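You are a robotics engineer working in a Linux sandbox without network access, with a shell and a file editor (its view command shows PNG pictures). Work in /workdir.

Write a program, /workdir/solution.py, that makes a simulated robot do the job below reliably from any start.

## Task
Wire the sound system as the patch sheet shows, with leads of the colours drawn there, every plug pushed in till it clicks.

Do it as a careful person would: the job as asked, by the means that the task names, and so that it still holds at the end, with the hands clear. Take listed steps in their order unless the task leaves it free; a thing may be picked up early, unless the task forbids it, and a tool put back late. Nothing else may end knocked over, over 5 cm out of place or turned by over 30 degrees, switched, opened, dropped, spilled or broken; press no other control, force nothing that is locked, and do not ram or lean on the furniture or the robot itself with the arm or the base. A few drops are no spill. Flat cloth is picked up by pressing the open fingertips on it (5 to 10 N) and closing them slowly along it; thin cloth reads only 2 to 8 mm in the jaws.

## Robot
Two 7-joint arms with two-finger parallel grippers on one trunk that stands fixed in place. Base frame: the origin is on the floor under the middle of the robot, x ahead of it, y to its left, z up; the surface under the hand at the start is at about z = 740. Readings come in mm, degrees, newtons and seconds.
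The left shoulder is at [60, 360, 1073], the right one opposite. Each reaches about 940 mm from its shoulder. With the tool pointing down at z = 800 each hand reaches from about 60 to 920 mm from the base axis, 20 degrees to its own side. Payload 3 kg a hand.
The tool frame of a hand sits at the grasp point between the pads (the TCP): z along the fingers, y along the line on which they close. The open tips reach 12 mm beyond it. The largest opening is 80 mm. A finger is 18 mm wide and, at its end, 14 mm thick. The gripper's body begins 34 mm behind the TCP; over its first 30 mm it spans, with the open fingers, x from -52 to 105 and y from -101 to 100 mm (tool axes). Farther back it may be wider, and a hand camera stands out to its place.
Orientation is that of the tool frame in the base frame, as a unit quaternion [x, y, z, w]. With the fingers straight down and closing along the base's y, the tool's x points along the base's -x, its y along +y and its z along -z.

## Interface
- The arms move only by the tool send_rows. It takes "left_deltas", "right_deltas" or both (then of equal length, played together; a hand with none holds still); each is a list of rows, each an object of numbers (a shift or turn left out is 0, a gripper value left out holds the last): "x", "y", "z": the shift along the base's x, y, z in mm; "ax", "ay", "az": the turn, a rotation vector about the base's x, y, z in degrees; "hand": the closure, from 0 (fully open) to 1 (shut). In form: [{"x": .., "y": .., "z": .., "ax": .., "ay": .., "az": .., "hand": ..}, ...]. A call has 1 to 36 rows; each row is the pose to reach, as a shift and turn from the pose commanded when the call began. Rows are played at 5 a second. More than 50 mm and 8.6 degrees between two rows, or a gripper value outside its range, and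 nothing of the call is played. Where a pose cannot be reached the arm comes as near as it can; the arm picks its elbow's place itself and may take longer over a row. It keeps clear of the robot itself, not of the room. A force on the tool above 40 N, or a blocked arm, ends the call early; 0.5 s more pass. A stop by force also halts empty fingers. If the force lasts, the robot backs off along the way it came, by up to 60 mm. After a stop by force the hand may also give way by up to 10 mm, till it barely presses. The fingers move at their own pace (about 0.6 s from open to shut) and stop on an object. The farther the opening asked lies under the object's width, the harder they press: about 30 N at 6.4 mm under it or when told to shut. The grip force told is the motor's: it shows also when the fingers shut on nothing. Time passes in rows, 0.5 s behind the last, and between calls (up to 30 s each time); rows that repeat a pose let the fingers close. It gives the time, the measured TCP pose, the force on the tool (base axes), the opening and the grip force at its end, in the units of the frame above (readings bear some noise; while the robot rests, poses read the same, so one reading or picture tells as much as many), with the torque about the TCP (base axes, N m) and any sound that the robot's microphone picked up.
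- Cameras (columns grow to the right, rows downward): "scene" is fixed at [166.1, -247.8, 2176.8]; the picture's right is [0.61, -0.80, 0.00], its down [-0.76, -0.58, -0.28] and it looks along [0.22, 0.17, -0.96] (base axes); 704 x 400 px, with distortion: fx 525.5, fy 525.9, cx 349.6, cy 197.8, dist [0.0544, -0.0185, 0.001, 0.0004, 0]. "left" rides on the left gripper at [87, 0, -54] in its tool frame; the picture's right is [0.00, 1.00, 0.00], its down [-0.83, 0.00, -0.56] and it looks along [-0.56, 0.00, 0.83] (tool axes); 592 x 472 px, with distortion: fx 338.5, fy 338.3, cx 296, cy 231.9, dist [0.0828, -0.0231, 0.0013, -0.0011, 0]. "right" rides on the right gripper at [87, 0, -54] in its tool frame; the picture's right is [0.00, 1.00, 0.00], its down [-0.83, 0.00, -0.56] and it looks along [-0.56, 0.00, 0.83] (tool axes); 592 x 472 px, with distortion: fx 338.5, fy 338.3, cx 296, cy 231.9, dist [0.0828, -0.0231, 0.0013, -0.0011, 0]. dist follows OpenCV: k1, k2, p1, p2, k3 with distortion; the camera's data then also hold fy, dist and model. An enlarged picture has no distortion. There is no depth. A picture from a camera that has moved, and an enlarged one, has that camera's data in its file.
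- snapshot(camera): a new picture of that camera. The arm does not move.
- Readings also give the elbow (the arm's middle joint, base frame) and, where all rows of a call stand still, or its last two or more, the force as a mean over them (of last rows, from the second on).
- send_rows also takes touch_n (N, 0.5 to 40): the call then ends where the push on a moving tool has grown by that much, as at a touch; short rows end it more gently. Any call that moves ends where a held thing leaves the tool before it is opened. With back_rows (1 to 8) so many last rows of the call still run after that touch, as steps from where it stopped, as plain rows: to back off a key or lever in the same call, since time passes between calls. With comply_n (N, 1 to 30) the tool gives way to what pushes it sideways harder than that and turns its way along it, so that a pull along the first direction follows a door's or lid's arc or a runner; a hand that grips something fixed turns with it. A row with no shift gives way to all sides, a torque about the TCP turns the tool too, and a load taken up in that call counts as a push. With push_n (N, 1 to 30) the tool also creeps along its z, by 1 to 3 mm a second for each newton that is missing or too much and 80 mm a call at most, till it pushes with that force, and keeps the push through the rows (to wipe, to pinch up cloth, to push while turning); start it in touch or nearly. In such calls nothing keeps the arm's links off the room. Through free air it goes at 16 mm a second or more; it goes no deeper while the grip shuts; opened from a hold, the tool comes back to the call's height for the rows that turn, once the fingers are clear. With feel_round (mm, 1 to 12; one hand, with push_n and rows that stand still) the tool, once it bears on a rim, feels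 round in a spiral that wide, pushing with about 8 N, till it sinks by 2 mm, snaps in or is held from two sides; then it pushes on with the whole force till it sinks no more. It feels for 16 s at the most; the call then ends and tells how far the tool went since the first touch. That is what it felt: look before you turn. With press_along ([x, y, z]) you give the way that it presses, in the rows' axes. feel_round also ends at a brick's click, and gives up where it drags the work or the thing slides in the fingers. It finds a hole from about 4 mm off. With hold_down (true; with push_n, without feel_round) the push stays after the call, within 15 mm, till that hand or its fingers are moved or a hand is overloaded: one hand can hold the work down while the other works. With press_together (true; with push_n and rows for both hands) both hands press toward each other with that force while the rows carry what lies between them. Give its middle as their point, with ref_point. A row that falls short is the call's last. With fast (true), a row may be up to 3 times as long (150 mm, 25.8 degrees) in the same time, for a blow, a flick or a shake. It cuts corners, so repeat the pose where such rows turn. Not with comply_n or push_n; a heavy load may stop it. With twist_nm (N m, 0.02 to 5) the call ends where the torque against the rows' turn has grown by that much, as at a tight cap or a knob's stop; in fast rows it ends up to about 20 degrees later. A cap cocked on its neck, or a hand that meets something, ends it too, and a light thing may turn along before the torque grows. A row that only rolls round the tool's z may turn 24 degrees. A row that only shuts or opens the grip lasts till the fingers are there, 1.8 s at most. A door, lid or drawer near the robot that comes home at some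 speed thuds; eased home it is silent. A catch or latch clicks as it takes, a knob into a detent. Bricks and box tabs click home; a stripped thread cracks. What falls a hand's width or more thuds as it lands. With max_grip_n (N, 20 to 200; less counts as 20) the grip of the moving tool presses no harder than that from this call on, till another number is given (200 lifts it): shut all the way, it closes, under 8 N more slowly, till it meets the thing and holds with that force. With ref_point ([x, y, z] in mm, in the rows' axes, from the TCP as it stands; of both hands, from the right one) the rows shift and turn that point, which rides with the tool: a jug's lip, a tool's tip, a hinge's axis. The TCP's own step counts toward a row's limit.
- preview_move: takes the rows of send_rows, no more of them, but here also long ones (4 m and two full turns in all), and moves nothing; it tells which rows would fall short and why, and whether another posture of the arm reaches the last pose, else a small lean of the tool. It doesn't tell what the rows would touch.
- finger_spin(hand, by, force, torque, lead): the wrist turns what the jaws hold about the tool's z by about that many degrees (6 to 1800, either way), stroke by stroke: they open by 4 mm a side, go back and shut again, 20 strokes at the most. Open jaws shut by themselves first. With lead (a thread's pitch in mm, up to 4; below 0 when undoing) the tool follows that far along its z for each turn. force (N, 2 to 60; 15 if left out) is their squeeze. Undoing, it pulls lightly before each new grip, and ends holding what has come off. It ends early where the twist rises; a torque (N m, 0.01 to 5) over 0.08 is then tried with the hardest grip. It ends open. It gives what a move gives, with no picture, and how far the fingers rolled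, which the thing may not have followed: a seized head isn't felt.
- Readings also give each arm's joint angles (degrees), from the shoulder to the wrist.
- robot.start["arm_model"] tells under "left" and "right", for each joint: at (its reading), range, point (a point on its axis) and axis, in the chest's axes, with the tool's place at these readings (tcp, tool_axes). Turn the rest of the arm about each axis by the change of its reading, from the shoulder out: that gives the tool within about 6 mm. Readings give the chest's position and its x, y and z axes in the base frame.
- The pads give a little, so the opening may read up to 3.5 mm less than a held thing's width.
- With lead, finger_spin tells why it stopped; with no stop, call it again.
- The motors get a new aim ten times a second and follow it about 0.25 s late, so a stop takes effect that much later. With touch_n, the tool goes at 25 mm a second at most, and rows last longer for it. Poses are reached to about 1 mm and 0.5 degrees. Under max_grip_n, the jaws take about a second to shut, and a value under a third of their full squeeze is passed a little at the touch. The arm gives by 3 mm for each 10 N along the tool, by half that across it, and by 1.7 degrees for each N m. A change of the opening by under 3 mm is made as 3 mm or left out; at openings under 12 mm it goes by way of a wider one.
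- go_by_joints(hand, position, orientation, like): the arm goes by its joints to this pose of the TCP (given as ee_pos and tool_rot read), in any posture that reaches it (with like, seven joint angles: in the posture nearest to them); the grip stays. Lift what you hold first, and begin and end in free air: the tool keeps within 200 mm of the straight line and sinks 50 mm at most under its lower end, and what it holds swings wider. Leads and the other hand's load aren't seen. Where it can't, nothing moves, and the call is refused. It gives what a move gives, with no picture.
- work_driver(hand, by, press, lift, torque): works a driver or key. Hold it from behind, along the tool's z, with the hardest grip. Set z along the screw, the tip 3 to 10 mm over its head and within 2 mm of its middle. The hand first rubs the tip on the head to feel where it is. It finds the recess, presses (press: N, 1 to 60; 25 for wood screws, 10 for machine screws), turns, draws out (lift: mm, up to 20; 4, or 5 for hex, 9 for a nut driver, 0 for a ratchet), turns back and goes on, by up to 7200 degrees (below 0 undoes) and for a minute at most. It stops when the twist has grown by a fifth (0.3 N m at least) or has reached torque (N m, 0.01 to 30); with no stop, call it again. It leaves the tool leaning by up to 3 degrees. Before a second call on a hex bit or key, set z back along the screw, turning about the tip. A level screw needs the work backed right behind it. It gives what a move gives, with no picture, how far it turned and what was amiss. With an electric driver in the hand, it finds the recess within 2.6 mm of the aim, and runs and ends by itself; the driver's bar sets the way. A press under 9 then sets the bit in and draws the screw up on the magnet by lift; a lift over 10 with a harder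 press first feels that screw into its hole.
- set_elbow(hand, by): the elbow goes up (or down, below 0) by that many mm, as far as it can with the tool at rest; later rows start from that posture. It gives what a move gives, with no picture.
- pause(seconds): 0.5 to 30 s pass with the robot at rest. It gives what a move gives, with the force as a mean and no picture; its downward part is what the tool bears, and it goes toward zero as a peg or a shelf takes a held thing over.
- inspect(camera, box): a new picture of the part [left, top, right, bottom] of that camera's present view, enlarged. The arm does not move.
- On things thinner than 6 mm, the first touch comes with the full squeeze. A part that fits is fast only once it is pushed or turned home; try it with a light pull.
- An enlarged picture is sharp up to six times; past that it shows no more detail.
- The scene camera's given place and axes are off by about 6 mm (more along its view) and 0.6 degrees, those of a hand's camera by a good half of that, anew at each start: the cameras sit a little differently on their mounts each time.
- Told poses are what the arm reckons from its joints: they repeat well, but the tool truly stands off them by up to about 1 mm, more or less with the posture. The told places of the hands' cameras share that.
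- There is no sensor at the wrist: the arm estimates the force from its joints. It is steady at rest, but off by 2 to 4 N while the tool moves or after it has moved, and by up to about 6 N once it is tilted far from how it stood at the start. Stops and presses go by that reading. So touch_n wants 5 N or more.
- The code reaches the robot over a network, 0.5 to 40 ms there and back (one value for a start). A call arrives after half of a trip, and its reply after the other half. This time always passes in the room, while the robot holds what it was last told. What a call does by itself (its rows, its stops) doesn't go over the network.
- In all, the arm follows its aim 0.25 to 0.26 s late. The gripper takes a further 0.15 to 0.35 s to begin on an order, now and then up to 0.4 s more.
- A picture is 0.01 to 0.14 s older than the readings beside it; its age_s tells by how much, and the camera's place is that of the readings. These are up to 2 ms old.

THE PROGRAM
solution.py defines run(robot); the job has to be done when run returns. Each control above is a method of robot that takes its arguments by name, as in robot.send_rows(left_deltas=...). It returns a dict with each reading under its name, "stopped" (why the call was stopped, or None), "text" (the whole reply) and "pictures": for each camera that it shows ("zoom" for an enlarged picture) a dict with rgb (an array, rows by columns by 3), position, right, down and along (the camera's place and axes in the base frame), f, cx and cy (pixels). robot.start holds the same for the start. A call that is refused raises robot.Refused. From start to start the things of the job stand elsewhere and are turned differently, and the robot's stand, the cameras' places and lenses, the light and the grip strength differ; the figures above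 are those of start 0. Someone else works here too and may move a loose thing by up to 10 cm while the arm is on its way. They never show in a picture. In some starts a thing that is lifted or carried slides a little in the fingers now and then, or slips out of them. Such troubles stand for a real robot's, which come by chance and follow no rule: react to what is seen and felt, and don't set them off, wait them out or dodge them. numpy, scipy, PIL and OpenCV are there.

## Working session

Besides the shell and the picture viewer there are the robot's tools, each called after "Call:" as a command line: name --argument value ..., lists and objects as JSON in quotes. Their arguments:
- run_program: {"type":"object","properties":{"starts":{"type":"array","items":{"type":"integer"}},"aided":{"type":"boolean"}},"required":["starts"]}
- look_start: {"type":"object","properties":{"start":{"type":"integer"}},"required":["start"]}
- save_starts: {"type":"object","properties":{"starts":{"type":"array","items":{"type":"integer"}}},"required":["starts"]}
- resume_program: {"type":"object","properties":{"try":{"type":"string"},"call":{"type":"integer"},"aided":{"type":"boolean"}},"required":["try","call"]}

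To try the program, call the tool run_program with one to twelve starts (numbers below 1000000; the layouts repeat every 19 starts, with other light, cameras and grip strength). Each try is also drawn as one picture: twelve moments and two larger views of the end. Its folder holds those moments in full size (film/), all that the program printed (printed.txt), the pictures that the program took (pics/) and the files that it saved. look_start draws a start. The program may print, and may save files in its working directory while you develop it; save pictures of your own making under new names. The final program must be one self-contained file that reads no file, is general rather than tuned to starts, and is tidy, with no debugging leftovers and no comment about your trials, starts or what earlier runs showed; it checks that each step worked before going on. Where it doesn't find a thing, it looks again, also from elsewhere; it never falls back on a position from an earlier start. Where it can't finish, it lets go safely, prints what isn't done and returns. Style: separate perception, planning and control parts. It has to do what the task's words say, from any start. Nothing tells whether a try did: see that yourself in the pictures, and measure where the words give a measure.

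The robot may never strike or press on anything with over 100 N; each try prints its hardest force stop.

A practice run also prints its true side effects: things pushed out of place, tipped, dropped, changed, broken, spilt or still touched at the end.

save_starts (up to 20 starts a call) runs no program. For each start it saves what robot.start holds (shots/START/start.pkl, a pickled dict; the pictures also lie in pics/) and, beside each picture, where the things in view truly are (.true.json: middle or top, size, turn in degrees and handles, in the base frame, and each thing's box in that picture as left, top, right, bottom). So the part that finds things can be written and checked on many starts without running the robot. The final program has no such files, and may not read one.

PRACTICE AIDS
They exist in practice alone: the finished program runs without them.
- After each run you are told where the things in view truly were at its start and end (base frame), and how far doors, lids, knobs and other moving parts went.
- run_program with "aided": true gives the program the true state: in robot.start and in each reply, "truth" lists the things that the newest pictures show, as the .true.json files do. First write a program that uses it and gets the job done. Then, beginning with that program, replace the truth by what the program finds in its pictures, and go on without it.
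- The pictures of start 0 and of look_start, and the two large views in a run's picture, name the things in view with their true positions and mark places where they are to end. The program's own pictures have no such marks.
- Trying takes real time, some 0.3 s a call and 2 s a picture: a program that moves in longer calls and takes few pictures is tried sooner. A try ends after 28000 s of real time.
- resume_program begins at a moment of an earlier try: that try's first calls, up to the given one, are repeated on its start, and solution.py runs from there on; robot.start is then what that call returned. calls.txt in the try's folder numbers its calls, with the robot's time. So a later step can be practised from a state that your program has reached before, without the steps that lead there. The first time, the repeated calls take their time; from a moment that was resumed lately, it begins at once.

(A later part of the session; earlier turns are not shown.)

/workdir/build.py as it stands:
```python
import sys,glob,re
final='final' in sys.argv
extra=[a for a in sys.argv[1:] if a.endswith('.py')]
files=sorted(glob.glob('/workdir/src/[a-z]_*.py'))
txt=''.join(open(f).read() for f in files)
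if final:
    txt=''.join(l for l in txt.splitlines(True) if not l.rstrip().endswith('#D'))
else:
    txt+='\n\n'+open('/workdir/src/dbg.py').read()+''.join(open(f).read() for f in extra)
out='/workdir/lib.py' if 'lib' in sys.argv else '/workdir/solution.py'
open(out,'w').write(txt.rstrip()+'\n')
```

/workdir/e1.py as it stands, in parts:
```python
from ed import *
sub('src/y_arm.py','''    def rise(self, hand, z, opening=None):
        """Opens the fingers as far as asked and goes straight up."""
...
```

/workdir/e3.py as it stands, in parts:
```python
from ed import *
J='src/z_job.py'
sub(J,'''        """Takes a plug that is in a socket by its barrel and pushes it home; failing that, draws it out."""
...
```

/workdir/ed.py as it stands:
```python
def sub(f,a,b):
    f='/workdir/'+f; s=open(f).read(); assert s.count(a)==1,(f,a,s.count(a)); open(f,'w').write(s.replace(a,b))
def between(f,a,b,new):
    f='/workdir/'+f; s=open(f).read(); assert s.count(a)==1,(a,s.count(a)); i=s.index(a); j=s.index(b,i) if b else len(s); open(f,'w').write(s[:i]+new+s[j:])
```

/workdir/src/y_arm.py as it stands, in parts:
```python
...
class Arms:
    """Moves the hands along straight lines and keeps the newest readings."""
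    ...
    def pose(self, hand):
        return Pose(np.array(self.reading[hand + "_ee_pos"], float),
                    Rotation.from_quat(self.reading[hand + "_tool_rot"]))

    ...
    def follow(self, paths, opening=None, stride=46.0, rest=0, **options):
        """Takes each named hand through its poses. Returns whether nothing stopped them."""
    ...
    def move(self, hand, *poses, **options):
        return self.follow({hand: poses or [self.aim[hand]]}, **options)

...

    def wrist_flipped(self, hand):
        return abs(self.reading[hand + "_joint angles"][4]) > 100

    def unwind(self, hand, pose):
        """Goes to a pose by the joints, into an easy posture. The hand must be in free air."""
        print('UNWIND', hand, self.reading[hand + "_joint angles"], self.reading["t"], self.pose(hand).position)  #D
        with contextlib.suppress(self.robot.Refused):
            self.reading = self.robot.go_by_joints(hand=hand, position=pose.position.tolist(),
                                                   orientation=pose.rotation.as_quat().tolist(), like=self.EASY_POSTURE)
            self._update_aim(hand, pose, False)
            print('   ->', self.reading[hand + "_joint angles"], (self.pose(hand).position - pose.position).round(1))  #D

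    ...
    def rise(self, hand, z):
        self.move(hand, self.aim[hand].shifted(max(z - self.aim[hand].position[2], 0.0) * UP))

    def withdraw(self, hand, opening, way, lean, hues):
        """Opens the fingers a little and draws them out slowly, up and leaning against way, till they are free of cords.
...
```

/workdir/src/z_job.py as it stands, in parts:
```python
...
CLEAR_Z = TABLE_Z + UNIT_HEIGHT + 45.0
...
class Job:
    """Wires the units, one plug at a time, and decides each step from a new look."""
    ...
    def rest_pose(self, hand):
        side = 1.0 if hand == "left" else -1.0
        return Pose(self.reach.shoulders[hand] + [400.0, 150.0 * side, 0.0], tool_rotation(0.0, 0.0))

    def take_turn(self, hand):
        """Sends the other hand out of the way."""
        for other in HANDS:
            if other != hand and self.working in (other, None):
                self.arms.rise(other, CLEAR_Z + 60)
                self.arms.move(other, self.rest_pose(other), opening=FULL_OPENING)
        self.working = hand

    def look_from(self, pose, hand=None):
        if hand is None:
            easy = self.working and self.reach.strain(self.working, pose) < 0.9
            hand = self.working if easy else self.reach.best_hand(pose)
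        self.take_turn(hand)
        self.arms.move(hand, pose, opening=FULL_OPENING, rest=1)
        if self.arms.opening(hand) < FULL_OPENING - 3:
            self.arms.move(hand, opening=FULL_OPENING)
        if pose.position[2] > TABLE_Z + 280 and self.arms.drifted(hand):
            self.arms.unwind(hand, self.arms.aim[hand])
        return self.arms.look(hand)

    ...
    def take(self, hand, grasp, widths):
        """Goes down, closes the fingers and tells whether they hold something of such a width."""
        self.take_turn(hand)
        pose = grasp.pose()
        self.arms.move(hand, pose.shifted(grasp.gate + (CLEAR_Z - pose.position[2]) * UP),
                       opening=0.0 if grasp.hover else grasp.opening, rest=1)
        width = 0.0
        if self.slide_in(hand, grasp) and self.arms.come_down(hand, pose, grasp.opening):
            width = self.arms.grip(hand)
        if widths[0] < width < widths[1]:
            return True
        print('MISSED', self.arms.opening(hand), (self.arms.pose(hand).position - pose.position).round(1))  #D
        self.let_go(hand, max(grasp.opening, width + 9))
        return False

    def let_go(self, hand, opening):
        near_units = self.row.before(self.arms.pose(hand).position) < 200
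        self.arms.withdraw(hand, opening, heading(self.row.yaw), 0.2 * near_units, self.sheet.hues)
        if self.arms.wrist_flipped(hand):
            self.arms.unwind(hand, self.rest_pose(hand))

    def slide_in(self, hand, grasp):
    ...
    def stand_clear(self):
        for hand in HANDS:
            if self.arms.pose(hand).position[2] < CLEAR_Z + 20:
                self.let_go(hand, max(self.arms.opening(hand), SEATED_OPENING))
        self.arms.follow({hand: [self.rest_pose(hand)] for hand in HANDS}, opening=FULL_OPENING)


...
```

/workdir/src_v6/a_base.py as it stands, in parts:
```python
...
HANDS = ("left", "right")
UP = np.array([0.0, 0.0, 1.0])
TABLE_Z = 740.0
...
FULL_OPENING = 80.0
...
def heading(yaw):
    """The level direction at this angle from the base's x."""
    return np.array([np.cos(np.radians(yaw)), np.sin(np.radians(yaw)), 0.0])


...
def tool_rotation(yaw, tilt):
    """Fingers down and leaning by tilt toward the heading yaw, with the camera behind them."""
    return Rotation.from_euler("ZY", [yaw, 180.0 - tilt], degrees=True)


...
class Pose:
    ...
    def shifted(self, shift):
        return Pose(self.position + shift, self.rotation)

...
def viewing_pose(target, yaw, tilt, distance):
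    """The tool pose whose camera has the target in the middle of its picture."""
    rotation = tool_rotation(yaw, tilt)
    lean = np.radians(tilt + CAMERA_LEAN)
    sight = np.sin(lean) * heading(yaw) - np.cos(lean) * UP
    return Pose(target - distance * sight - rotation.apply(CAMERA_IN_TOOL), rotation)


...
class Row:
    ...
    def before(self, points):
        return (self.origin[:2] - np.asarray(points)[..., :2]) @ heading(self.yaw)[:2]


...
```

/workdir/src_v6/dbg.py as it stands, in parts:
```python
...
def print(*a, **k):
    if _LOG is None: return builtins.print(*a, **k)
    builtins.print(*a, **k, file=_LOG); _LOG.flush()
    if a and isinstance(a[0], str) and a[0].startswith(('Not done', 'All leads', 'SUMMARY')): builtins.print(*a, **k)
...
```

```bash
cd /workdir && grep -n " 27[0-9]\.[0-9] s" runs/027_start145/calls.txt | head; grep -n "t8[78][0-9]\." runs/027_start155/log.txt | cut -c1-150; grep -n " 8[78][0-9]\.[0-9] s" runs/027_start155/calls.txt | head
cat > t_exp.py <<'E'


def run(robot):
    arms = Arms(robot)
    hand = min(HANDS, key=lambda h: arms.pose(h).position[2])
    p = arms.pose(hand)
    arms.withdraw(hand, 32.0, heading(0), 0.2 * (p.position[0] > 440), [140., 48., 277.])
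    side = 1.0 if hand == "left" else -1.0
    if arms.wrist_flipped(hand):
        arms.unwind(hand, Pose(np.array([460, side * 510, 1073.]), tool_rotation(0, 0)))
    arms.move(hand, viewing_pose(np.r_[p.position[:2] + [200, 0], TABLE_Z], 0, -25, 420), opening=80)
    for l in open("log.txt"): builtins.print(l[:150].rstrip())
E
python3 build.py t_exp.py
```

```text
140:140 272.4 s send_rows
141:141 273.9 s send_rows
142:142 275.1 s send_rows
143:143 279.9 s send_rows
385:   t870.1 r n6 [ 463.1 -320.2  872. ] e[-0.8  0.7  0. ] r[ 0.1 -0.1 -0.1] F[0.9, -0.4, -1.2] w13.7 j[-34, -2, 41, 158, 3, 19, 6]  
386:   t871.1 r n2 [ 463.1 -320.2  804.5] e[-0.5  1.1 -0.5] r[-0.1 -0.1 -0. ] F[1.3, -0.8, -0.6] w13.7 j[-29, 14, 27, 154, -38, 10, 36]  
387:   t874.3 r n13 [ 463.1 -320.2  754.5] e[-0.2  0.3  0. ] r[ 0.1 -0.1 -0.1] F[1.0, 0.0, 0.1] w13.7 j[-14, 24, 9, 150, -53, 4, 49] {'touch_n': 9.0} 
388:   t875.4 r n1 [ 463.1 -320.2  754.5] e[-0.2  0.3  0.1] r[ 0.1 -0.1 -0.1] F[0.9, 0.1, 0.1] w3.8 j[-14, 24, 9, 150, -53, 4, 49]  
389:   t880.8 r n23 [ 363.1 -340.2  763.5] e[-0.8  1.3 -1.1] r[0.2 0.2 0.2] F[1.6, 0.3, -0.4] w3.8 j[2, 20, -15, 156, -102, -6, 93] {'touch_n': 12.0} 
390:   t882.1 r n4 [ 363.1 -340.2  756.6] e[-0.2  0.8  0. ] r[-0.1  0.1  0.1] F[1.1, 0.0, -0.1] w3.8 j[-3, 21, -9, 154, -108, -4, 98] {'touch_n': 9.0}
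391:   t883.3 r n1 [ 362.9 -339.4  756.6] e[-0.8  0.7  0.1] r[-0. -0. -0.] F[1.3, 0.2, 0.2] w31.6 j[-3, 21, -9, 154, -108, -4, 99]  
392:   t886.6 r n6 [ 362.9 -339.4  816.6] e[-1.   0.2 -0.3] r[ 0.  -0.1 -0.1] F[1.5, -0.7, -2.0] w31.6 j[53, 23, -62, 152, -120, -24, 119] {'touch_n':
393:   t888.5 r n18 [ 362.9 -339.4  995. ] e[  -1.     0.5 -147.4] r[ 0.  -0.1 -0.1] F[1.2, -0.7, -2.5] w49.6 j[70, 28, -80, 152, -120, -33, 120] {'to
394:   t889.7 r n7 [ 431.4 -354.4 1069.1] e[ -69.5   15.5 -221.5] r[ -0.5 -29.   -1.7] F[1.1, -0.7, -2.6] w79.6 j[70, 28, -80, 152, -120, -33, 120]  [
378:378 870.1 s send_rows
379:379 871.1 s send_rows
380:380 874.3 s send_rows
381:381 875.4 s send_rows
382:382 880.8 s send_rows
383:383 882.1 s send_rows
384:384 883.3 s send_rows
385:385 886.6 s send_rows
386:386 888.5 s send_rows
387:387 889.7 s send_rows
```

Call:
resume_program --try "027_start145" --call 141

```text
start 145: the program ran to its end; ended at 291 s after 6 calls; force stops 0; side effects: none; picture: runs/034_start145/film.png
truly, at the start (base frame, mm): jack lead middle [383.0, 409.0, 743.0]; jack plug middle [525.0, 407.0, 748.0], turned -105.0 degrees; jack plug middle [508.0, 341.0, 748.0], turned -105.0 degrees; jack lead middle [337.0, 174.0, 743.0]; jack plug middle [478.0, 195.0, 748.0], turned -95.0 degrees; jack plug middle [472.0, 128.0, 748.0], turned -95.0 degrees; jack lead middle [348.0, 40.0, 743.0]; jack plug middle [487.0, 68.0, 748.0], turned -93.0 degrees; jack plug middle [484.0, 0.0, 748.0], turned -93.0 degrees; jack lead middle [346.0, -139.0, 743.0]; jack plug middle [474.0, -77.0, 748.0], turned -78.0 degrees; jack plug middle [488.0, -144.0, 748.0], turned -78.0 degrees; jack lead middle [363.0, -307.0, 743.0]; jack plug middle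 [466.0, -208.0, 748.0], turned -59.0 degrees; jack plug middle [500.0, -268.0, 748.0], turned -60.0 degrees; jack lead middle [308.0, -384.0, 745.0]
truly, at the end (base frame, mm): jack lead middle [408.0, 341.0, 754.0]; jack plug middle [584.0, 300.0, 786.0], turned -90.0 degrees; jack plug middle [445.0, 269.0, 748.0], turned -111.0 degrees; jack lead middle [449.0, 193.0, 764.0]; jack plug middle [584.0, 255.0, 786.0], turned -90.0 degrees; jack plug middle [584.0, 133.0, 786.0], turned -90.0 degrees; jack lead middle [348.0, 40.0, 743.0]; jack plug middle [487.0, 68.0, 748.0], turned -93.0 degrees; jack plug middle [484.0, 0.0, 748.0], turned -93.0 degrees; jack lead middle [346.0, -139.0, 743.0]; jack plug middle [474.0, -77.0, 748.0], turned -78.0 degrees; jack plug middle [488.0, -144.0, 748.0], turned -78.0 degrees; jack lead middle [363.0, -307.0, 743.0]; jack plug middle [466.0, -208.0, 748.0], turned -59.0 degrees; jack plug middle [500.0, -268.0, 748.0], turned -60.0 degrees; jack lead middle [308.0, -384.0, 745.0]
   t275.2 l n1 [360.8 306.5 756.7] e[0.  0.1 0. ] r[ 0. -0.  0.] F[-1.9, -3.1, -0.6] w31.7 j[11, 18, -3, 170, -6, -12, 1]
   t279.9 l n6 [360.8 306.5 816.7] e[0.  0.3 0.2] r[ 0.1 -0.   0. ] F[-2.1, -2.4, -3.2] w31.7 j[-40, 24, 63, 152, 118, -25, -115] {'touch_n': 7.0}
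   t284.7 l n18 [360.8 306.5 995. ] e[  0.1   0.4 -80.6] r[ 0.  -0.6 -0.1] F[-0.9, -0.2, -3.8] w49.7 j[-77, 9, 93, 144, 163, -33, -165] {'touch_n': 7.
   free (0, 0.0980391651391983)
UNWIND left [-77.1, 8.6, 92.7, 144.3, 163.3, -32.7, -164.6] 284.7 [360.9 306.9 914.4]
   -> [4.8, -22.8, -23.8, 140.3, -10.0, 61.2, -12.3] [-0.1  0.  -0.6]
   t291.1 l n5 [ 551.1  306.5 1069.1] e[-0.4 -0.5 -0.5] r[0.4 0.1 0.1] F[0.1, 2.0, -0.9] w79.7 j[16, 7, -11, 108, 3, 91, 4]
```

Call:
resume_program --try "027_start155" --call 383

```text
start 155: the program ran to its end; ended at 889 s after 5 calls; force stops 0; side effects: none; picture: runs/035_start155/film.png
truly, at the start (base frame, mm): jack lead middle [383.0, 365.0, 743.0]; jack plug middle [522.0, 392.0, 748.0], turned -93.0 degrees; jack plug middle [519.0, 324.0, 748.0], turned -93.0 degrees; jack lead middle [351.0, 130.0, 744.0]; jack plug middle [455.0, 226.0, 748.0], turned -61.0 degrees; jack plug middle [489.0, 167.0, 748.0], turned -61.0 degrees; jack lead middle [336.0, 86.0, 744.0]; jack plug middle [476.0, 117.0, 748.0], turned -87.0 degrees; jack plug middle [472.0, 49.0, 748.0], turned -92.0 degrees; jack lead middle [303.0, -105.0, 743.0]; jack plug middle [422.0, -27.0, 748.0], turned -70.0 degrees; jack plug middle [445.0, -91.0, 748.0], turned -70.0 degrees; jack lead middle [385.0, -191.0, 743.0]; jack plug middle [524.0, -161.0, 748.0], turned -92.0 degrees; jack plug middle [522.0, -229.0, 748.0], turned -92.0 degrees; jack lead middle [373.0, -309.0, 743.0]
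truly, at the end (base frame, mm): jack lead middle [449.0, 240.0, 765.0]; jack plug middle [584.0, 300.0, 786.0], turned -90.0 degrees; jack plug middle [584.0, 178.0, 786.0], turned -90.0 degrees; jack lead middle [449.0, 188.0, 764.0]; jack plug middle [584.0, 255.0, 786.0], turned -90.0 degrees; jack plug middle [584.0, 133.0, 786.0], turned -90.0 degrees; jack lead middle [457.0, -61.0, 762.0]; jack plug middle [584.0, 43.0, 786.0], turned -90.0 degrees; jack plug middle [584.0, -169.0, 786.0], turned -90.0 degrees; jack lead middle [518.0, -58.0, 768.0]; jack plug middle [584.0, -124.0, 786.0], turned -90.0 degrees; jack plug middle [584.0, 87.0, 786.0], turned -90.0 degrees; jack lead middle [497.0, -170.0, 786.0]; jack plug middle [565.0, -340.0, 786.0], turned -92.0 degrees; jack plug middle [584.0, -3.0, 787.0], turned -89.0 degrees; jack lead middle [398.0, -408.0, 755.0]
   t883.2 r n1 [ 362.9 -339.4  756.4] e[-0.1  0.1  0.1] r[0. 0. 0.] F[0.9, 0.0, 0.0] w31.6 j[-3, 21, -9, 154, -108, -4, 98]
   t886.0 r n6 [ 362.9 -339.4  816.4] e[-0.7 -0.6 -5.3] r[ 0.1 -0.3 -0.1] F[1.6, -0.9, -0.8] w31.6 j[-28, 1, 24, 174, -24, 1, 23] {'touch_n': 7.0} ['r
   t887.2 r n19 [ 362.2 -340.   995. ] e[  -0.1    0.3 -182.2] r[-0.2 -0.1 -0. ] F[0.9, -0.3, -1.0] w49.6 j[-28, 1, 25, 174, -23, 1, 22] {'touch_n': 7
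   free (0, 0.03832314908504486)
   t888.7 r n7 [ 553.2 -339.4 1069.1] e[-190.1   -0.1 -256. ] r[ -0.5 -29.4  -1.7] F[0.9, -0.6, -1.0] w79.6 j[-28, 1, 26, 174, -21, 1, 21]  ['right ha
```

```bash
cd /workdir && cat > /tmp/e.py <<'E'
import sys; sys.path.insert(0,'/workdir')
from ed import *
between('src/y_arm.py','    def wrist_flipped','    def unwind','')
sub('src/z_job.py','''        if self.arms.wrist_flipped(hand):
            self.arms.unwind(hand, self.rest_pose(hand))
''','')
between('src/z_job.py','    def take_turn(self, hand):','    def look_from','''    def go_to(self, hand, pose, opening=FULL_OPENING):
        """Moves an empty hand through free air. An arm that jams on the way sets out anew from its place of rest."""
        unhindered = self.arms.move(hand, pose, opening=opening, rest=1)
        if unhindered and np.linalg.norm(self.arms.pose(hand).position - pose.position) > 70:
            self.arms.unwind(hand, self.rest_pose(hand))
            self.arms.move(hand, pose, opening=opening, rest=1)

    def take_turn(self, hand):
        """Sends the other hand out of the way."""
        for other in HANDS:
            if other != hand and self.working in (other, None):
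                self.arms.rise(other, CLEAR_Z + 60)
                self.go_to(other, self.rest_pose(other))
        self.working = hand

''')
sub('src/z_job.py','''        self.arms.move(hand, pose, opening=FULL_OPENING, rest=1)
        if self.arms.opening''','''        self.go_to(hand, pose)
        if self.arms.opening''')
sub('src/z_job.py','''        self.arms.move(hand, pose.shifted(grasp.gate + (CLEAR_Z - pose.position[2]) * UP),
                       opening=0.0 if grasp.hover else grasp.opening, rest=1)
''','''        above = pose.shifted(grasp.gate + (CLEAR_Z - pose.position[2]) * UP)
        self.go_to(hand, above, 0.0 if grasp.hover else grasp.opening)
''')
sub('src/z_job.py','''        near_units = self.row.before(self.arms.pose(hand).position) < 200
        self.arms.withdraw(hand, opening, heading(self.row.yaw), 0.2 * near_units, self.sheet.hues)
''','''        place = self.arms.pose(hand).position
        leaning = self.row.before(place) < 200 and np.linalg.norm((place - self.reach.shoulders[hand])[:2]) > 380
        self.arms.withdraw(hand, opening, heading(self.row.yaw), 0.2 * leaning, self.sheet.hues)
''')
sub('src/z_job.py','''        self.arms.follow({hand: [self.rest_pose(hand)] for hand in HANDS}, opening=FULL_OPENING)
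''','''            self.go_to(hand, self.rest_pose(hand))
''')
E
python3 /tmp/e.py; tail -28 src/z_job.py | head -12
cat > t_exp.py <<'E'


def run(robot):
    job = Job.__new__(Job)
    job.arms = arms = Arms(robot)
    class R: shoulders = {"left": np.array([60, 360, 1073.]), "right": np.array([60, -360, 1073.])}
    job.reach = R
    hand = min(HANDS, key=lambda h: arms.pose(h).position[2])
    p = arms.pose(hand)
    arms.withdraw(hand, 32.0, heading(0), 0.2 * (p.position[0] > 440), [140., 48., 277.])
    job.go_to(hand, viewing_pose(np.r_[p.position[:2] + [200, 0], TABLE_Z], 0, -25, 420))
    for l in open("log.txt"): builtins.print(l[:150].rstrip())
E
python3 build.py t_exp.py
```

```text
            for colour in sorted(range(len(self.sheet.hues)), key=self.span):
                self.wire(colour)
            unsure = self.check_seats(list(self.plugged))
            if not self.faults([]):
                break
        DBG.end(self)  #D
        return self.faults(unsure)

    def stand_clear(self):
        for hand in HANDS:
            if self.arms.pose(hand).position[2] < CLEAR_Z + 20:
                self.let_go(hand, max(self.arms.opening(hand), SEATED_OPENING))
```

Call:
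resume_program --try "027_start155" --call 383

```text
start 155: the program ran to its end; ended at 890 s after 5 calls; force stops 0; side effects: none; picture: runs/036_start155/film.png
truly, at the start (base frame, mm): jack lead middle [383.0, 365.0, 743.0]; jack plug middle [522.0, 392.0, 748.0], turned -93.0 degrees; jack plug middle [519.0, 324.0, 748.0], turned -93.0 degrees; jack lead middle [351.0, 130.0, 744.0]; jack plug middle [455.0, 226.0, 748.0], turned -61.0 degrees; jack plug middle [489.0, 167.0, 748.0], turned -61.0 degrees; jack lead middle [336.0, 86.0, 744.0]; jack plug middle [476.0, 117.0, 748.0], turned -87.0 degrees; jack plug middle [472.0, 49.0, 748.0], turned -92.0 degrees; jack lead middle [303.0, -105.0, 743.0]; jack plug middle [422.0, -27.0, 748.0], turned -70.0 degrees; jack plug middle [445.0, -91.0, 748.0], turned -70.0 degrees; jack lead middle [385.0, -191.0, 743.0]; jack plug middle [524.0, -161.0, 748.0], turned -92.0 degrees; jack plug middle [522.0, -229.0, 748.0], turned -92.0 degrees; jack lead middle [373.0, -309.0, 743.0]
truly, at the end (base frame, mm): jack lead middle [449.0, 240.0, 765.0]; jack plug middle [584.0, 300.0, 786.0], turned -90.0 degrees; jack plug middle [584.0, 178.0, 786.0], turned -90.0 degrees; jack lead middle [449.0, 188.0, 764.0]; jack plug middle [584.0, 255.0, 786.0], turned -90.0 degrees; jack plug middle [584.0, 133.0, 786.0], turned -90.0 degrees; jack lead middle [457.0, -61.0, 762.0]; jack plug middle [584.0, 43.0, 786.0], turned -90.0 degrees; jack plug middle [584.0, -169.0, 786.0], turned -90.0 degrees; jack lead middle [518.0, -58.0, 768.0]; jack plug middle [584.0, -124.0, 786.0], turned -90.0 degrees; jack plug middle [584.0, 87.0, 786.0], turned -90.0 degrees; jack lead middle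 [497.0, -170.0, 786.0]; jack plug middle [565.0, -340.0, 786.0], turned -92.0 degrees; jack plug middle [584.0, -3.0, 787.0], turned -89.0 degrees; jack lead middle [398.0, -408.0, 755.0]
   t883.2 r n1 [ 362.9 -339.4  756.4] e[-0.1  0.1  0.1] r[0. 0. 0.] F[0.9, 0.0, 0.0] w31.6 j[-3, 21, -9, 154, -108, -4, 98]
   t886.0 r n6 [ 362.9 -339.4  816.4] e[-0.9  0.  -5.1] r[ 0.1 -0.3  0. ] F[1.6, -0.8, -0.5] w31.6 j[-28, 1, 26, 174, -22, 1, 21] {'touch_n': 7.0} ['r
   t887.2 r n19 [ 362.  -339.4  995. ] e[  -0.1    0.1 -182.1] r[-0.2 -0.1 -0.1] F[1.4, -0.8, -1.4] w49.6 j[-28, 1, 26, 174, -21, 1, 20] {'touch_n': 7
   free (0, 0.0281894039362669)
   t890.4 r n8 [ 553.2 -339.4 1069.1] e[-0.8 -0.2 -1. ] r[ 0.2 -0.  -0.2] F[2.3, 0.5, 0.3] w79.6 j[-38, 8, 42, 108, -3, 90, 6]
```

Call:
resume_program --try "027_start145" --call 141

```text
start 145: the program ran to its end; ended at 293 s after 7 calls; force stops 0; side effects: none; picture: runs/037_start145/film.png
truly, at the start (base frame, mm): jack lead middle [383.0, 409.0, 743.0]; jack plug middle [525.0, 407.0, 748.0], turned -105.0 degrees; jack plug middle [508.0, 341.0, 748.0], turned -105.0 degrees; jack lead middle [337.0, 174.0, 743.0]; jack plug middle [478.0, 195.0, 748.0], turned -95.0 degrees; jack plug middle [472.0, 128.0, 748.0], turned -95.0 degrees; jack lead middle [348.0, 40.0, 743.0]; jack plug middle [487.0, 68.0, 748.0], turned -93.0 degrees; jack plug middle [484.0, 0.0, 748.0], turned -93.0 degrees; jack lead middle [346.0, -139.0, 743.0]; jack plug middle [474.0, -77.0, 748.0], turned -78.0 degrees; jack plug middle [488.0, -144.0, 748.0], turned -78.0 degrees; jack lead middle [363.0, -307.0, 743.0]; jack plug middle [466.0, -208.0, 748.0], turned -59.0 degrees; jack plug middle [500.0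, -268.0, 748.0], turned -60.0 degrees; jack lead middle [308.0, -384.0, 745.0]
truly, at the end (base frame, mm): jack lead middle [408.0, 341.0, 754.0]; jack plug middle [584.0, 300.0, 786.0], turned -90.0 degrees; jack plug middle [445.0, 269.0, 748.0], turned -111.0 degrees; jack lead middle [449.0, 193.0, 764.0]; jack plug middle [584.0, 255.0, 786.0], turned -90.0 degrees; jack plug middle [584.0, 133.0, 786.0], turned -90.0 degrees; jack lead middle [348.0, 40.0, 743.0]; jack plug middle [487.0, 68.0, 748.0], turned -93.0 degrees; jack plug middle [484.0, 0.0, 748.0], turned -93.0 degrees; jack lead middle [346.0, -139.0, 743.0]; jack plug middle [474.0, -77.0, 748.0], turned -78.0 degrees; jack plug middle [488.0, -144.0, 748.0], turned -78.0 degrees; jack lead middle [363.0, -307.0, 743.0]; jack plug middle [466.0, -208.0, 748.0], turned -59.0 degrees; jack plug middle [500.0, -268.0, 748.0], turned -60.0 degrees; jack lead middle [308.0, -384.0, 745.0]
   t275.2 l n1 [360.8 306.5 756.7] e[0.  0.1 0. ] r[ 0. -0.  0.] F[-1.8, -3.3, -0.6] w31.7 j[11, 18, -3, 170, -6, -12, 1]
   t279.9 l n6 [360.8 306.5 816.7] e[-0.4 -0.2  0.2] r[ 0.1 -0.   0. ] F[-2.9, -1.8, -2.9] w31.7 j[-40, 24, 63, 152, 118, -25, -115] {'touch_n': 7.0}
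   t284.7 l n18 [360.8 306.5 995. ] e[ -0.6   0.7 -80.4] r[-0.3 -0.3 -0. ] F[-1.2, -0.1, -3.5] w49.7 j[-77, 8, 92, 144, 164, -33, -166] {'touch_n': 7.
   free (0, 0.0781392976641655)
   t286.0 l n7 [ 551.1  306.5 1069.1] e[-189.1    1.3 -154.5] r[ -3.6 -29.6 -13.4] F[-1.4, 0.4, -3.0] w79.7 j[-78, 8, 93, 144, 164, -32, -166]  ['left
UNWIND left [-77.8, 8.2, 92.8, 144.2, 164.4, -32.4, -166.2] 286.0 [362.  307.8 914.6]
   -> [5.3, -22.9, -24.1, 140.2, -10.5, 61.4, -12.1] [-0.2  0.1  0.1]
   t292.5 l n6 [ 551.1  306.5 1069.1] e[-0.5 -0.2 -0.7] r[-0.   0.1 -0.1] F[-1.1, -0.8, 1.6] w79.7 j[16, 6, -11, 108, 3, 90, 4]
```

```bash
cd /workdir && cat src/d_leads.py
```

```text
# ----------------------------------------------------------------------------------------------
# Perception: plugs and cords on the table
# ----------------------------------------------------------------------------------------------

@dataclass(eq=False)
class Plug:
    position: np.ndarray      # the barrel's middle
    yaw: float                # toward the tip
    colour: int
    score: float = 1.0

    def point(self, along, across=0.0):
        along, across = np.asarray(along, float)[..., None], np.asarray(across, float)[..., None]
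        return self.position + along * heading(self.yaw) + across * heading(self.yaw + 90)

    def overlaps(self, other):
        """Whether the two would have their barrels or their boots in one place."""
        return any(np.linalg.norm(self.point(along)[:2] - other.point(along)[:2]) < gap for along, gap in ((0, 14), (-20, 7)))


def seated_plug(box, index, colour):
    return Plug(box.socket(index) - SHOULDER_AT * heading(box.yaw), box.yaw, colour)


@dataclass(eq=False)
class TableMap:
    """What lies on the table, as layers that run from 0 to 1. Rows run along x, columns along y."""
    corner: np.ndarray
    step: float
    tints: list               # a layer for each colour of lead
    dark: np.ndarray          # the plugs' black boots
    metal: np.ndarray         # their pins
    seen: np.ndarray
    beyond: np.ndarray = None     # what is past the table's edge
    view: View = None

    BARREL = grid(np.linspace(-13, 13, 9), np.linspace(-6, 6, 5))
    AROUND = np.r_[grid(np.linspace(-12, 12, 5), [-10.5, 10.5]), grid([-18.5, 18.5], [-7, -5, 5, 7])]
    COLLAR = grid([17.5, 21, 25, 29], [-2, 0, 2])
    PIN = grid(np.linspace(26, 46, 6), [-1.5, 0, 1.5])
    BOOT = grid([-18, -20, -22], [-1, 0, 1])
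    CORD = grid([-28, -31, -34], [0])

    def __post_init__(self):
        self.coloured = np.max(self.tints, 0)

    def cells(self, points):
        return (np.asarray(points)[..., :2] - self.corner[:2]) / self.step

    def points(self, mask):
        return self.corner[:2] + self.step * np.argwhere(mask)

    def read(self, layer, points):
        cells = self.cells(points)
        return sample(layer, cells[..., 0], cells[..., 1])

    def as_seen(self, plug):
        """Where a raised plug shows in the map."""
        return Plug(self.view.at_height(plug.position, self.corner[2]), plug.yaw, plug.colour)

    def lifted(self, layer, height):
        """A layer as it would lie if all that it shows were at this height over the table."""
        camera = self.view.position
        scale = (camera[2] - self.corner[2]) / (camera[2] - TABLE_Z - height)
        row, column = self.cells(camera) * (1 - scale)
        return cv2.warpAffine(layer, np.array([[scale, 0, column], [0, scale, row]]), layer.shape[::-1],
                              flags=cv2.INTER_LINEAR | cv2.WARP_INVERSE_MAP)

    def outline(self, balls):
        """The cells that these balls (x, y, z, radius) cover."""
        cover = np.zeros(self.seen.shape, np.uint8)
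        for cell, radius in zip(self.cells(self.view.at_height(balls[:, :3], self.corner[2])), balls[:, 3]):
            cv2.circle(cover, (round(4 * cell[1]), round(4 * cell[0])), round(4 * radius / self.step), 1, -1, shift=2)
        return cover

    def widths(self, colour, cord):
        """How wide that colour shows across each point of a cord in space."""
        path = self.view.at_height(cord, self.corner[2])[:, :2]
        return self.read(self.tints[colour], beside(path, np.arange(-10.0, 10.1))).sum(1)

    def plug_scores(self, colour, poses):
        """How much a plug of this colour shows at each pose (x, y, yaw); 1.8 at the most."""
        cos, sin = (f(np.radians(poses[:, 2:])) for f in (np.cos, np.sin))

        def mean(layer, spots):
            points = np.stack([poses[:, :1] + cos * spots[:, 0] - sin * spots[:, 1],
                               poses[:, 1:2] + sin * spots[:, 0] + cos * spots[:, 1]], -1)
            return self.read(layer, points).mean(1)

        own = self.tints[colour]
        barrel = 0.4 * mean(own, self.BARREL) + 0.6 * np.minimum(mean(self.coloured, self.BARREL),
                                                                 2 * mean(own, self.BARREL))
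        return (barrel ** 2 - 0.4 * mean(own, self.AROUND) - 0.3 * mean(own, self.COLLAR) + 0.4 * mean(self.metal, self.PIN)
                + 0.25 * mean(self.dark, self.BOOT) - 0.1 * mean(own, self.BOOT) + 0.15 * mean(self.coloured, self.CORD))

    def fit_plug(self, colour, seed):
        """The likeliest plug whose barrel lies at this place."""
        poses = np.array([(*(seed + along * heading(yaw)[:2]), yaw) for yaw in range(0, 360, 8) for along in range(-12, 13, 2)])
        moves = np.array(list(itertools.product((0, -1, 1, -2, 2), repeat=3)))
        for size in ([1.5, 1.5, 4], [0.7, 0.7, 2], [0.3, 0.3, 0.8], [0, 0, 0]):
            scores = self.plug_scores(colour, poses)
            pose = poses[np.argmax(scores)]
            poses = pose + moves * size
        return Plug(np.r_[pose[:2], self.corner[2]], float(wrap(pose[2])), colour, float(scores.max()))

    def find_plugs(self, colour):
        """The plugs of a colour that show in the map, the clearest first."""
        thick = cv2.GaussianBlur(self.tints[colour], (0, 0), 4.5 / self.step)
        seeds, found, plugs = self.points(thick > 0.55)[np.argsort(-thick[thick > 0.55])], [], []
        while len(seeds):
            found.append(self.fit_plug(colour, seeds[0]))
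            along, across = local(seeds, found[-1].position, found[-1].yaw)
            covered = (np.abs(along) < BARREL_HALF + 2) & (np.abs(across) < BARREL_RADIUS + 1) & (found[-1].score > 1.4)
            seeds = seeds[~covered & (np.linalg.norm(seeds - seeds[0], axis=1) > 8)]
        for plug in sorted(found, key=lambda plug: -plug.score):
            if plug.score > 1.1 and not any(plug.overlaps(other) for other in plugs):
                plugs.append(plug)
        return plugs

    def follow_cord(self, plug, others, length=520.0):
        """Follows a plug's cord, which is stiff, through its crossings.

        Gives for each of the other plugs that it may lead to a list of (cost, path), and the best open path.
        Where that hangs over the table's edge, it is drawn straight on to the cord's full length.
        """
        stride, turns = 4.0, np.radians(np.arange(-20.0, 20.1, 2.5))
        own = cv2.GaussianBlur(self.tints[plug.colour], (0, 0), 1.2 / self.step)
        ridge = np.minimum(own / 0.8, 1.0)
        hidden = np.maximum(self.coloured - self.tints[plug.colour], ~self.seen).astype(np.float32)
        price = (3.0 * (1 - ridge) ** 2 * (1 - 0.85 * cv2.dilate(hidden, np.ones((5, 5))))).astype(np.float32)
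        angle = np.radians(plug.yaw + 180 + np.array([-8.0, 0.0, 8.0]).repeat(3))
        place = plug.point(np.full(9, BOOT_END_AT), np.tile([-1.5, 0, 1.5], 3))[:, :2]
        cost, bend = np.zeros(9), np.zeros(9)
        places, parents, arrivals = [place], [], {other: [] for other in others}

        def path_to(level, index):
            path = []
            for k in range(level, -1, -1):
                path.append(places[k][index])
                index = parents[k - 1][index] if k else 0
            return np.array(path[::-1])

        open_end, hanging = 12, None
        for level in range(1, int(length / stride)):
            parent = np.repeat(np.arange(len(cost)), len(turns))
            turn = np.tile(turns, len(cost))
            angle = angle[parent] + turn
            step = stride * np.c_[np.cos(angle), np.sin(angle)]
            place = place[parent] + step
            met = self.read(price, np.stack([place, place - step / 2], 1)).mean(1)
            cost = cost[parent] + met + 6.0 * turn ** 2 + 10.0 * (turn - bend[parent]) ** 2
            bend = 0.6 * bend[parent] + 0.4 * turn
            order = np.argsort(cost)
            order = order[cost[order] < cost[order[0]] + 14]
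            keys = np.round(np.c_[place[order] / 1.5, angle[order] / 0.07]).astype(np.int64) @ [1 << 40, 1 << 20, 1]
            keep = order[np.sort(np.unique(keys, return_index=True)[1])[:900]]
            place, angle, cost, bend = place[keep], angle[keep], cost[keep], bend[keep]
            places.append(place)
            parents.append(parent[keep])
            if self.read(ridge, place[:1])[0] > 0.5 and cost[0] < 6 + 0.3 * level and level * stride < CORD_LENGTH + 50:
                open_end = max(level, open_end)
            over = (self.read(self.beyond, place) > 0.5) & (cost < min(cost[0] + 2, 6 + 0.1 * level))
            if hanging is None and over.any() and 3 < level < CORD_LENGTH / stride:
                path = path_to(level, int(np.argmax(over)))
                rest = (CORD_LENGTH - level * stride) * unit(path[-1] - path[-3])
                hanging = resampled(np.r_[path, [path[-1] + rest]], stride)
            for other in others:
                miss = np.linalg.norm(place - other.point(BOOT_END_AT - 2)[:2], axis=1)
                skew = np.abs(wrap(np.degrees(angle) - other.yaw))
                total = np.where((miss < 5) & (skew < 35), cost + (miss / 4) ** 2 + (skew / 20) ** 2, np.inf)
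                if np.isfinite(total.min()):
                    arrivals[other].append((float(total.min()), path_to(level, int(np.argmin(total)))))
        return arrivals, path_to(open_end, 0) if hanging is None else hanging


def map_table(view, hues, row, units, middle, size, step):
    """A picture laid flat on the level plane through middle and split into layers; these units are left out."""
    corner = middle - np.r_[size, 0.0] / 2
    shape = tuple(int(length / step) for length in size)
    image, seen = view.flatten(corner, [step, 0, 0], [0, step, 0], shape)
    cover = np.zeros(shape, np.uint8)
    for box in units:
        half = box.half_width() + 3
        corners = [box.front().point(left, before, up)
                   for left in (-half, half) for before in (1.0, -400.0) for up in (0.0, UNIT_HEIGHT)]
        cells = (view.at_height(corners, corner[2]) - corner)[:, 1::-1] / step
        cv2.fillConvexPoly(cover, cv2.convexHull(cells.astype(np.int32)), 1)
    beyond = row.before(corner[:2] + step * np.moveaxis(np.indices(shape), 0, -1)) > row.depth
    seen &= (cover == 0) & ~beyond
    hue, saturation, value = hsv(cv2.GaussianBlur(balanced(image, seen), (0, 0), 0.7 / step))
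    tints = []
    for tint in hues:
        near = np.clip((32 - np.abs(wrap(hue - tint))) / 12, 0, 1) * np.clip((value - 0.12) / 0.1, 0, 1) * seen
        full = max(np.percentile(np.r_[saturation[(near > 0.9) & (saturation > 0.3)], 0.5], 70), 0.45)
        tints.append((near * np.clip((saturation / full - 0.4) / 0.35, 0, 1)).astype(np.float32))
    plain = ((1 - np.max(tints, 0)) * seen).astype(np.float32)
    around = cv2.morphologyEx(value, cv2.MORPH_CLOSE, cv2.getStructuringElement(cv2.MORPH_ELLIPSE, (int(13 / step),) * 2))
    darker = (1 - value / (around + 1e-3)) * (around > 0.4)
    dark, metal = (np.clip((darker - least) / span, 0, 1) * plain for least, span in ((0.3, 0.25), (0.04, 0.16)))
    table = TableMap(corner, step, tints, dark, metal, seen, beyond.astype(np.float32), view)
    table.image = balanced(image, seen)  #D
    return table


def seat_shift(view, hues, box, index, colour):
    """How far the plug in a socket is from where it should be, seen from above. None if no plug shows there."""
    home = seated_plug(box, index, colour)
    table = map_table(view, hues, box.front(), [], home.point(-10), (180, 150), 0.5)
    places = home.point(*grid(np.arange(-26.0, 22.1, 0.5), np.arange(-12.0, 12.1)).T)
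    scores = table.plug_scores(colour, np.c_[places[:, :2], np.full(len(places), box.yaw)])
    print('   seat', index, places[np.argmax(scores)] - home.position, scores.max().round(2))  #D
    return np.median(places[scores > scores.max() - 0.01], 0) - home.position if scores.max() > 0.7 else None


def cord_on_fingers(view, pose, opening, hues):
    """Whether a cord hangs on the hand whose camera took the view, so that its colour shows on the grey fingers."""
    outward, along = grid(np.arange(1.0, 12.0), np.arange(-16.0, 7.0)).T
    across = opening / 2 + outward + 0.5 * np.maximum(-8 - along, 0)
    faces = [pose.to_base(np.c_[np.full(len(along), 9.0), side * across, along]) for side in (-1, 1)]
    columns, rows = view.project(faces).T
    colours = sample(cv2.GaussianBlur(view.rgb, (0, 0), 2.0), rows, columns) + 1.0
    cast = np.median(colours / colours.mean(-1, keepdims=True), (0, 1))
    hue, saturation, value = hsv(colours / cast / 255)
    tinted = np.min([np.abs(wrap(hue - tint)) for tint in hues], 0) < 25
    cord_on_fingers.stat = int(np.sum(tinted & (saturation > 0.45) & (value > 0.15))), float(np.percentile((saturation*tinted)[value > 0.15], 97))  #D
    return np.sum(tinted & (saturation > 0.45) & (value > 0.15)) > 15


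def cheapest_way(costs):
    """The index of the cheapest smooth way through a stack of layers of costs, one cell in each."""
    steps = grid(np.arange(-1, 2), np.arange(-2, 3))
    tolls, totals = 0.08 * (steps ** 2).sum(1), [costs[0]]
    for layer in costs[1:]:
        padded = np.pad(totals[-1], 2, constant_values=np.inf)
        totals.append(layer + np.min([np.roll(padded, step, (0, 1)) + toll for step, toll in zip(steps, tolls)], 0)[2:-2, 2:-2])
    cells = [np.array(np.unravel_index(np.argmin(totals[-1]), totals[-1].shape))]
    for total in totals[-2::-1]:
        near = np.clip(cells[-1] + steps, 0, np.array(total.shape) - 1)
        cells.append(near[np.argmin(total[tuple(near.T)] + tolls)])
    return np.arange(len(costs)), *np.array(cells[::-1]).T


class Relief:
    """Maps of one part of the table from three sides, joined to tell how high things are."""
    HEIGHTS = np.arange(-10.0, 59.0, 2.0)

    def __init__(self, tables):
        self.tables = tables
        self.bare = [np.clip(table.seen - table.coloured - table.dark, 0, 1) for table in tables]

    def _lifted(self, layers, height):
        return np.array([table.lifted(layer, height) for table, layer in zip(self.tables, layers)])

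    def _most(self, layers, height):
        """What at least two of the maps show at one place of this height."""
        a, b, c = self._lifted(layers, height)
        return np.maximum(np.minimum(a, b), np.minimum(np.maximum(a, b), c))

    def _filled(self, layers, height):
        """The same, where the third doesn't see the bare table either."""
        return np.minimum(self._most(layers, height), 1 - self._lifted(self.bare, height).max(0))

    def lying(self):
        """The map of what lies on the table itself."""
        tints = [np.max([self._filled(layers, height) for height in (0.0, 2.5, 5.0, 7.5)], 0)
                 for layers in zip(*(table.tints for table in self.tables))]
        dark, metal, seen = (self._most(layers, BARREL_RADIUS) for layers in zip(
            *((table.dark, table.metal, table.seen.astype(np.float32)) for table in self.tables)))
        return TableMap(self.tables[0].corner, self.tables[0].step, tints, dark, metal, seen > 0.5)

    def course(self, lead, lies_flat):
        """The lead's cord in space, as (x, y, height over the table) every 4 mm, and in how many maps it shows alone.

        From a plug that lies flat it rises only slowly, which tells it from a like cord that runs over it.
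        """
        colour = lead.plugs[0].colour
        flat = np.insert(beside(resampled(lead.path, 4.0), np.arange(-4.0, 4.1)), 2, TABLE_Z + LYING_HEIGHT, axis=2)
        points = np.stack([lead.view.at_height(flat, TABLE_Z + height) for height in np.arange(2.0, 75.0, 1.5)], 2)
        heights, ceilings = points[..., 2] - TABLE_Z, 13.0 + np.arange(len(points))[:, None, None]
        misfit = 0.003 * heights + 0.1 * np.maximum(heights - ceilings, 0) * lies_flat
        for table in self.tables:
            own = table.tints[colour]
            price = 1 - cv2.GaussianBlur(own + 0.5 * (table.coloured - own) + 0.5 * ~table.seen, (0, 0), 1.5 / table.step)
            misfit += table.read(price.astype(np.float32), table.view.at_height(points, table.corner[2]))
        cord = ndimage.uniform_filter1d(points[cheapest_way(misfit)], 3, axis=0, mode="nearest")
        widths = np.sort([table.widths(colour, cord) for table in self.tables], 0)
        return cord - TABLE_Z * UP, (widths < 6.8).sum(0) * (widths[1] > 3.0)

    def others(self, plug, cord):
        """The cords and barrels but for this plug and its cord, as (x, y, height over the table)."""
        balls = [np.insert(resampled(cord, 2.0) + TABLE_Z * UP, 3, CORD_RADIUS + 3.0, axis=1)]
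        barrel = plug.point(*grid(np.arange(-14.0, 14.1, 2.0), [-5.0, 0.0, 5.0]).T)[:, :2]
        balls += [np.c_[barrel, np.tile([TABLE_Z + height, 5.0], (len(barrel), 1))] for height in (3.0, 8.0, 13.0)]
        tints = list(zip(*(table.tints for table in self.tables)))
        own = tints[plug.colour]
        tints[plug.colour] = rest = [layer * (1 - table.outline(np.concatenate(balls))) for table, layer in zip(self.tables, own)]
        filled = np.stack([np.max([self._filled(layers, height) for layers in tints], 0) for height in self.HEIGHTS], -1) > 0.5
        for k in np.flatnonzero(self.HEIGHTS > 20):         # a like cord right over this one stands out in one map only
            filled[..., k] |= np.minimum(self._lifted(own, self.HEIGHTS[k]).min(0), self._lifted(rest, self.HEIGHTS[k]).max(0)) > 0.5
        edges = np.diff(filled.astype(np.int8), prepend=0, append=0)
        bottom, top = np.argwhere(edges > 0), np.argwhere(edges < 0)
        heights = (self.HEIGHTS[bottom[:, 2]] + self.HEIGHTS[top[:, 2] - 1]) / 2
        points = np.c_[self.tables[0].corner[:2] + self.tables[0].step * bottom[:, :2], heights]
        return points[(heights > -4) & (heights < SOCKET_HEIGHT + 6)]


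def over_barrel(plug, others):
    """The stretch of a cord that shows at both ends of a barrel, but not against the barrel's like colour."""
    along, across = local(others, plug.position, plug.yaw)
    ends = [others[(side * along > 12) & (side * along < 32) & (np.abs(across) < 13) & (others[:, 2] > 9)]
            for side in (-1, 1)]
    if min(map(len, ends)) < 20:
        return others[:0]
    return beside(resampled(np.array([np.median(end, 0) for end in ends]), 1.0), np.arange(-2.0, 2.1)).reshape(-1, 3)


@dataclass(eq=False)
class Lead:
    """Two plugs and the cord from the first to the second, as they show in the map of a view."""
    plugs: tuple
    path: np.ndarray
    cost: float
    view: View

    def reversed(self):
        return Lead(self.plugs[::-1], self.path[::-1], self.cost, self.view)


def trace_leads(table, anchors, loose):
    """The likeliest cord between every two of the plugs, and from each of them to a plug that doesn't show."""
    leads, ends = {}, anchors + loose
    for end in ends:
        arrivals, path = table.follow_cord(end, [other for other in ends if other is not end])
        yaw = yaw_of(path[-1] - path[-3])
        unseen = Plug(np.r_[path[-1], end.position[2]] - BOOT_END_AT * heading(yaw), yaw, end.colour, 0.0)
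        leads[frozenset([end])] = Lead((end, unseen), path, 25.0, table.view)
        for other, routes in arrivals.items():
            stretch, spread = (1.02, 22.0) if end in anchors or other in anchors else (1.0, 10.0)
            for cost, path in routes:
                cost += 4.0 * np.log1p(((path_length(path) - stretch * CORD_LENGTH) / spread) ** 2)
                key = frozenset((end, other))
                if key not in leads or cost < leads[key].cost:
                    leads[key] = Lead((end, other), path, cost, table.view)
    for first, second in itertools.combinations(ends, 2):
        key = frozenset((first, second))
        if key not in leads or leads[key].cost > 30.0:
            parts = leads[frozenset([first])].path, leads[frozenset([second])].path[::-1]
            leads[key] = Lead((first, second), np.concatenate(parts), 30.0, table.view)
    return leads


def pairings(ends, leads, count):
    """Every way to make count leads of the plugs; a plug may be left over as a false one."""
    if count == 0:
        yield []
    elif ends:
        yield from pairings(ends[1:], leads, count)
        for other in ends:
            for rest in pairings([end for end in ends[1:] if end is not other], leads, count - 1):
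                yield [leads[frozenset((ends[0], other))]] + rest


def sort_out(table, anchors, loose, count, before):
    """Which plugs belong together. anchors are seated ends, before the plugs of the last look.

    Gives how certain the answer is, and the leads.
    """
    def price(leads):
        plugs = [plug for lead in leads for plug in lead.plugs]
        total = sum(lead.cost + 12.0 * max(1.4 - plug.score, 0) * (plug in loose) for lead in leads for plug in lead.plugs) / 2
        untouched = [plug for lead in leads if anchors and not set(anchors) & set(lead.plugs) for plug in lead.plugs]
        return (total + 20.0 * sum(plug.score - 1.1 for plug in loose if plug not in plugs)
                + sum(min([np.linalg.norm(plug.position - old.position) / 20 for old in before] + [1.5]) for plug in untouched))

    options = [leads for leads in pairings(anchors + loose, trace_leads(table, anchors, loose), count)
               if sum(bool(set(anchors) & set(lead.plugs)) for lead in leads) == len(anchors)]
    options.sort(key=price)
    if not options:
        return -np.inf, []
    margin = min([price(other) - price(options[0]) for other in options[1:2]] + [20.0])
    return margin - 30.0 * sum(plug.score == 0 for lead in options[0] for plug in lead.plugs), options[0]
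```

```bash
cd /workdir && for f in src/[a-z]_*.py; do awk -v f=$f 'length($0)>120 && $0 !~ /#D$/ {print f":"NR": "$0}' $f; done; grep -n "to_tool" src/*.py
```

```text
src/d_leads.py:18:         return any(np.linalg.norm(self.point(along)[:2] - other.point(along)[:2]) < gap for along, gap in ((0, 14), (-20, 7)))
src/d_leads.py:93:         return (barrel ** 2 - 0.4 * mean(own, self.AROUND) - 0.3 * mean(own, self.COLLAR) + 0.4 * mean(self.metal, self.PIN)
src/d_leads.py:94:                 + 0.25 * mean(self.dark, self.BOOT) - 0.1 * mean(own, self.BOOT) + 0.15 * mean(self.coloured, self.CORD))
src/d_leads.py:98:         poses = np.array([(*(seed + along * heading(yaw)[:2]), yaw) for yaw in range(0, 360, 8) for along in range(-12, 13, 2)])
src/d_leads.py:197:     around = cv2.morphologyEx(value, cv2.MORPH_CLOSE, cv2.getStructuringElement(cv2.MORPH_ELLIPSE, (int(13 / step),) * 2))
src/d_leads.py:235:         totals.append(layer + np.min([np.roll(padded, step, (0, 1)) + toll for step, toll in zip(steps, tolls)], 0)[2:-2, 2:-2])
src/d_leads.py:283:             price = 1 - cv2.GaussianBlur(own + 0.5 * (table.coloured - own) + 0.5 * ~table.seen, (0, 0), 1.5 / table.step)
src/d_leads.py:296:         tints[plug.colour] = rest = [layer * (1 - table.outline(np.concatenate(balls))) for table, layer in zip(self.tables, own)]
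src/d_leads.py:297:         filled = np.stack([np.max([self._filled(layers, height) for layers in tints], 0) for height in self.HEIGHTS], -1) > 0.5
src/d_leads.py:299:             filled[..., k] |= np.minimum(self._lifted(own, self.HEIGHTS[k]).min(0), self._lifted(rest, self.HEIGHTS[k]).max(0)) > 0.5
src/d_leads.py:370:         total = sum(lead.cost + 12.0 * max(1.4 - plug.score, 0) * (plug in loose) for lead in leads for plug in lead.plugs) / 2
src/d_leads.py:373:                 + sum(min([np.linalg.norm(plug.position - old.position) / 20 for old in before] + [1.5]) for plug in untouched))
src/e_plan.py:54:             strains += [(stretch(arm, axis) - 465.0) / 235.0, (465.0 - stretch(arm - min(arm[2], 0.0) * UP, axis)) / 250.0,
src/e_plan.py:140:         left = self._areas(grasp, raised, (-14, 15, 18), shifts) + self._areas(grasp, covering, (0, length + 3, 11), shifts)
src/e_plan.py:176:         """The grasps of the pin or cord with nothing else at its height under the fingers, each with its clear views."""
src/e_plan.py:196:         """Where the plug's boot comes to lie for each goal. A short cord takes it along, a long one tows or shoves it."""
src/e_plan.py:215:         swept = np.maximum(0, 24 - room(np.linspace(start, goals, 9)[2:], staying & (self.points[:, 2] > lift - 4))).sum(0)
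src/e_plan.py:231:         shifts = shifts[np.linalg.norm(shifts, axis=1) > 35] @ [heading(self.row.yaw)[:2], heading(self.row.yaw + 90)[:2]]
src/e_plan.py:241:                     costs[np.linalg.norm(goals - anchor[:2], axis=1) > CORD_LENGTH - abs(BOOT_END_AT - grasp.along) - 45] = np.inf
src/e_plan.py:242:                 options += [(costs[k], grasp, goals[k], turn, lift) for k in np.argsort(costs)[:6] if np.isfinite(costs[k])]
src/e_plan.py:245:             halfway, goal = (Pose(np.r_[place, z], tool_rotation(grasp.yaw + part * turn, grasp.tilt)) for part in (0.5, 1.0))
src/e_plan.py:246:             if (reach.reaches(grasp.pose(), halfway, goal) and not meets_units(goal, LOOSE_OPENING, self.units, self.plugged)
src/e_plan.py:264:         return max([np.clip(min(-low, high) / SOCKET_PITCH, 0, 1) for low, high in spans if high - low > 0.7 * CORD_LENGTH] + [0])
src/e_plan.py:279:         cost += (2 * np.linalg.norm(plug.position - places[near]) + np.linalg.norm(partner.position - places[far])) / 400
src/y_arm.py:126:         """Opens the fingers a little and draws them out slowly, up and leaning against way, till they are free of cords.
src/y_arm.py:147:         """Gives slack to a cord that has caught on a finger's pad and rolls the open hand to both sides, till it drops."""
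src/z_job.py:166:         marks = [self.row.left(place) for place in [plug.position for plug in before] + list(map(self.socket_place, sockets))]
src/z_job.py:193:         poses = [self.reach.first_within(hand, poses) for poses in sides] + [viewing_pose(target, self.row.yaw, -29, 320)]
src/z_job.py:237:         return (self.arms.come_down(hand, over.shifted(grasp.gate)) and self.arms.move(hand, over, stride=5.0, touch_n=12.0)
src/z_job.py:249:             way = [Pose(np.r_[pose.position[:2], TABLE_Z + lift + FINGERTIP], pose.rotation) for pose in (grasp.pose(), goal)]
src/z_job.py:295:         self.arms.move(hand, Pose(self.arms.pose(hand).position - length * way, self.arms.aim[hand].rotation), stride=4.0)
src/z_job.py:402:             return [(lead, missing[end], self.socket_place(end) - 70 * heading(self.row.yaw)) for end, lead in begun.items()]
src/a_base.py:113:    def to_tool(self, points):
```

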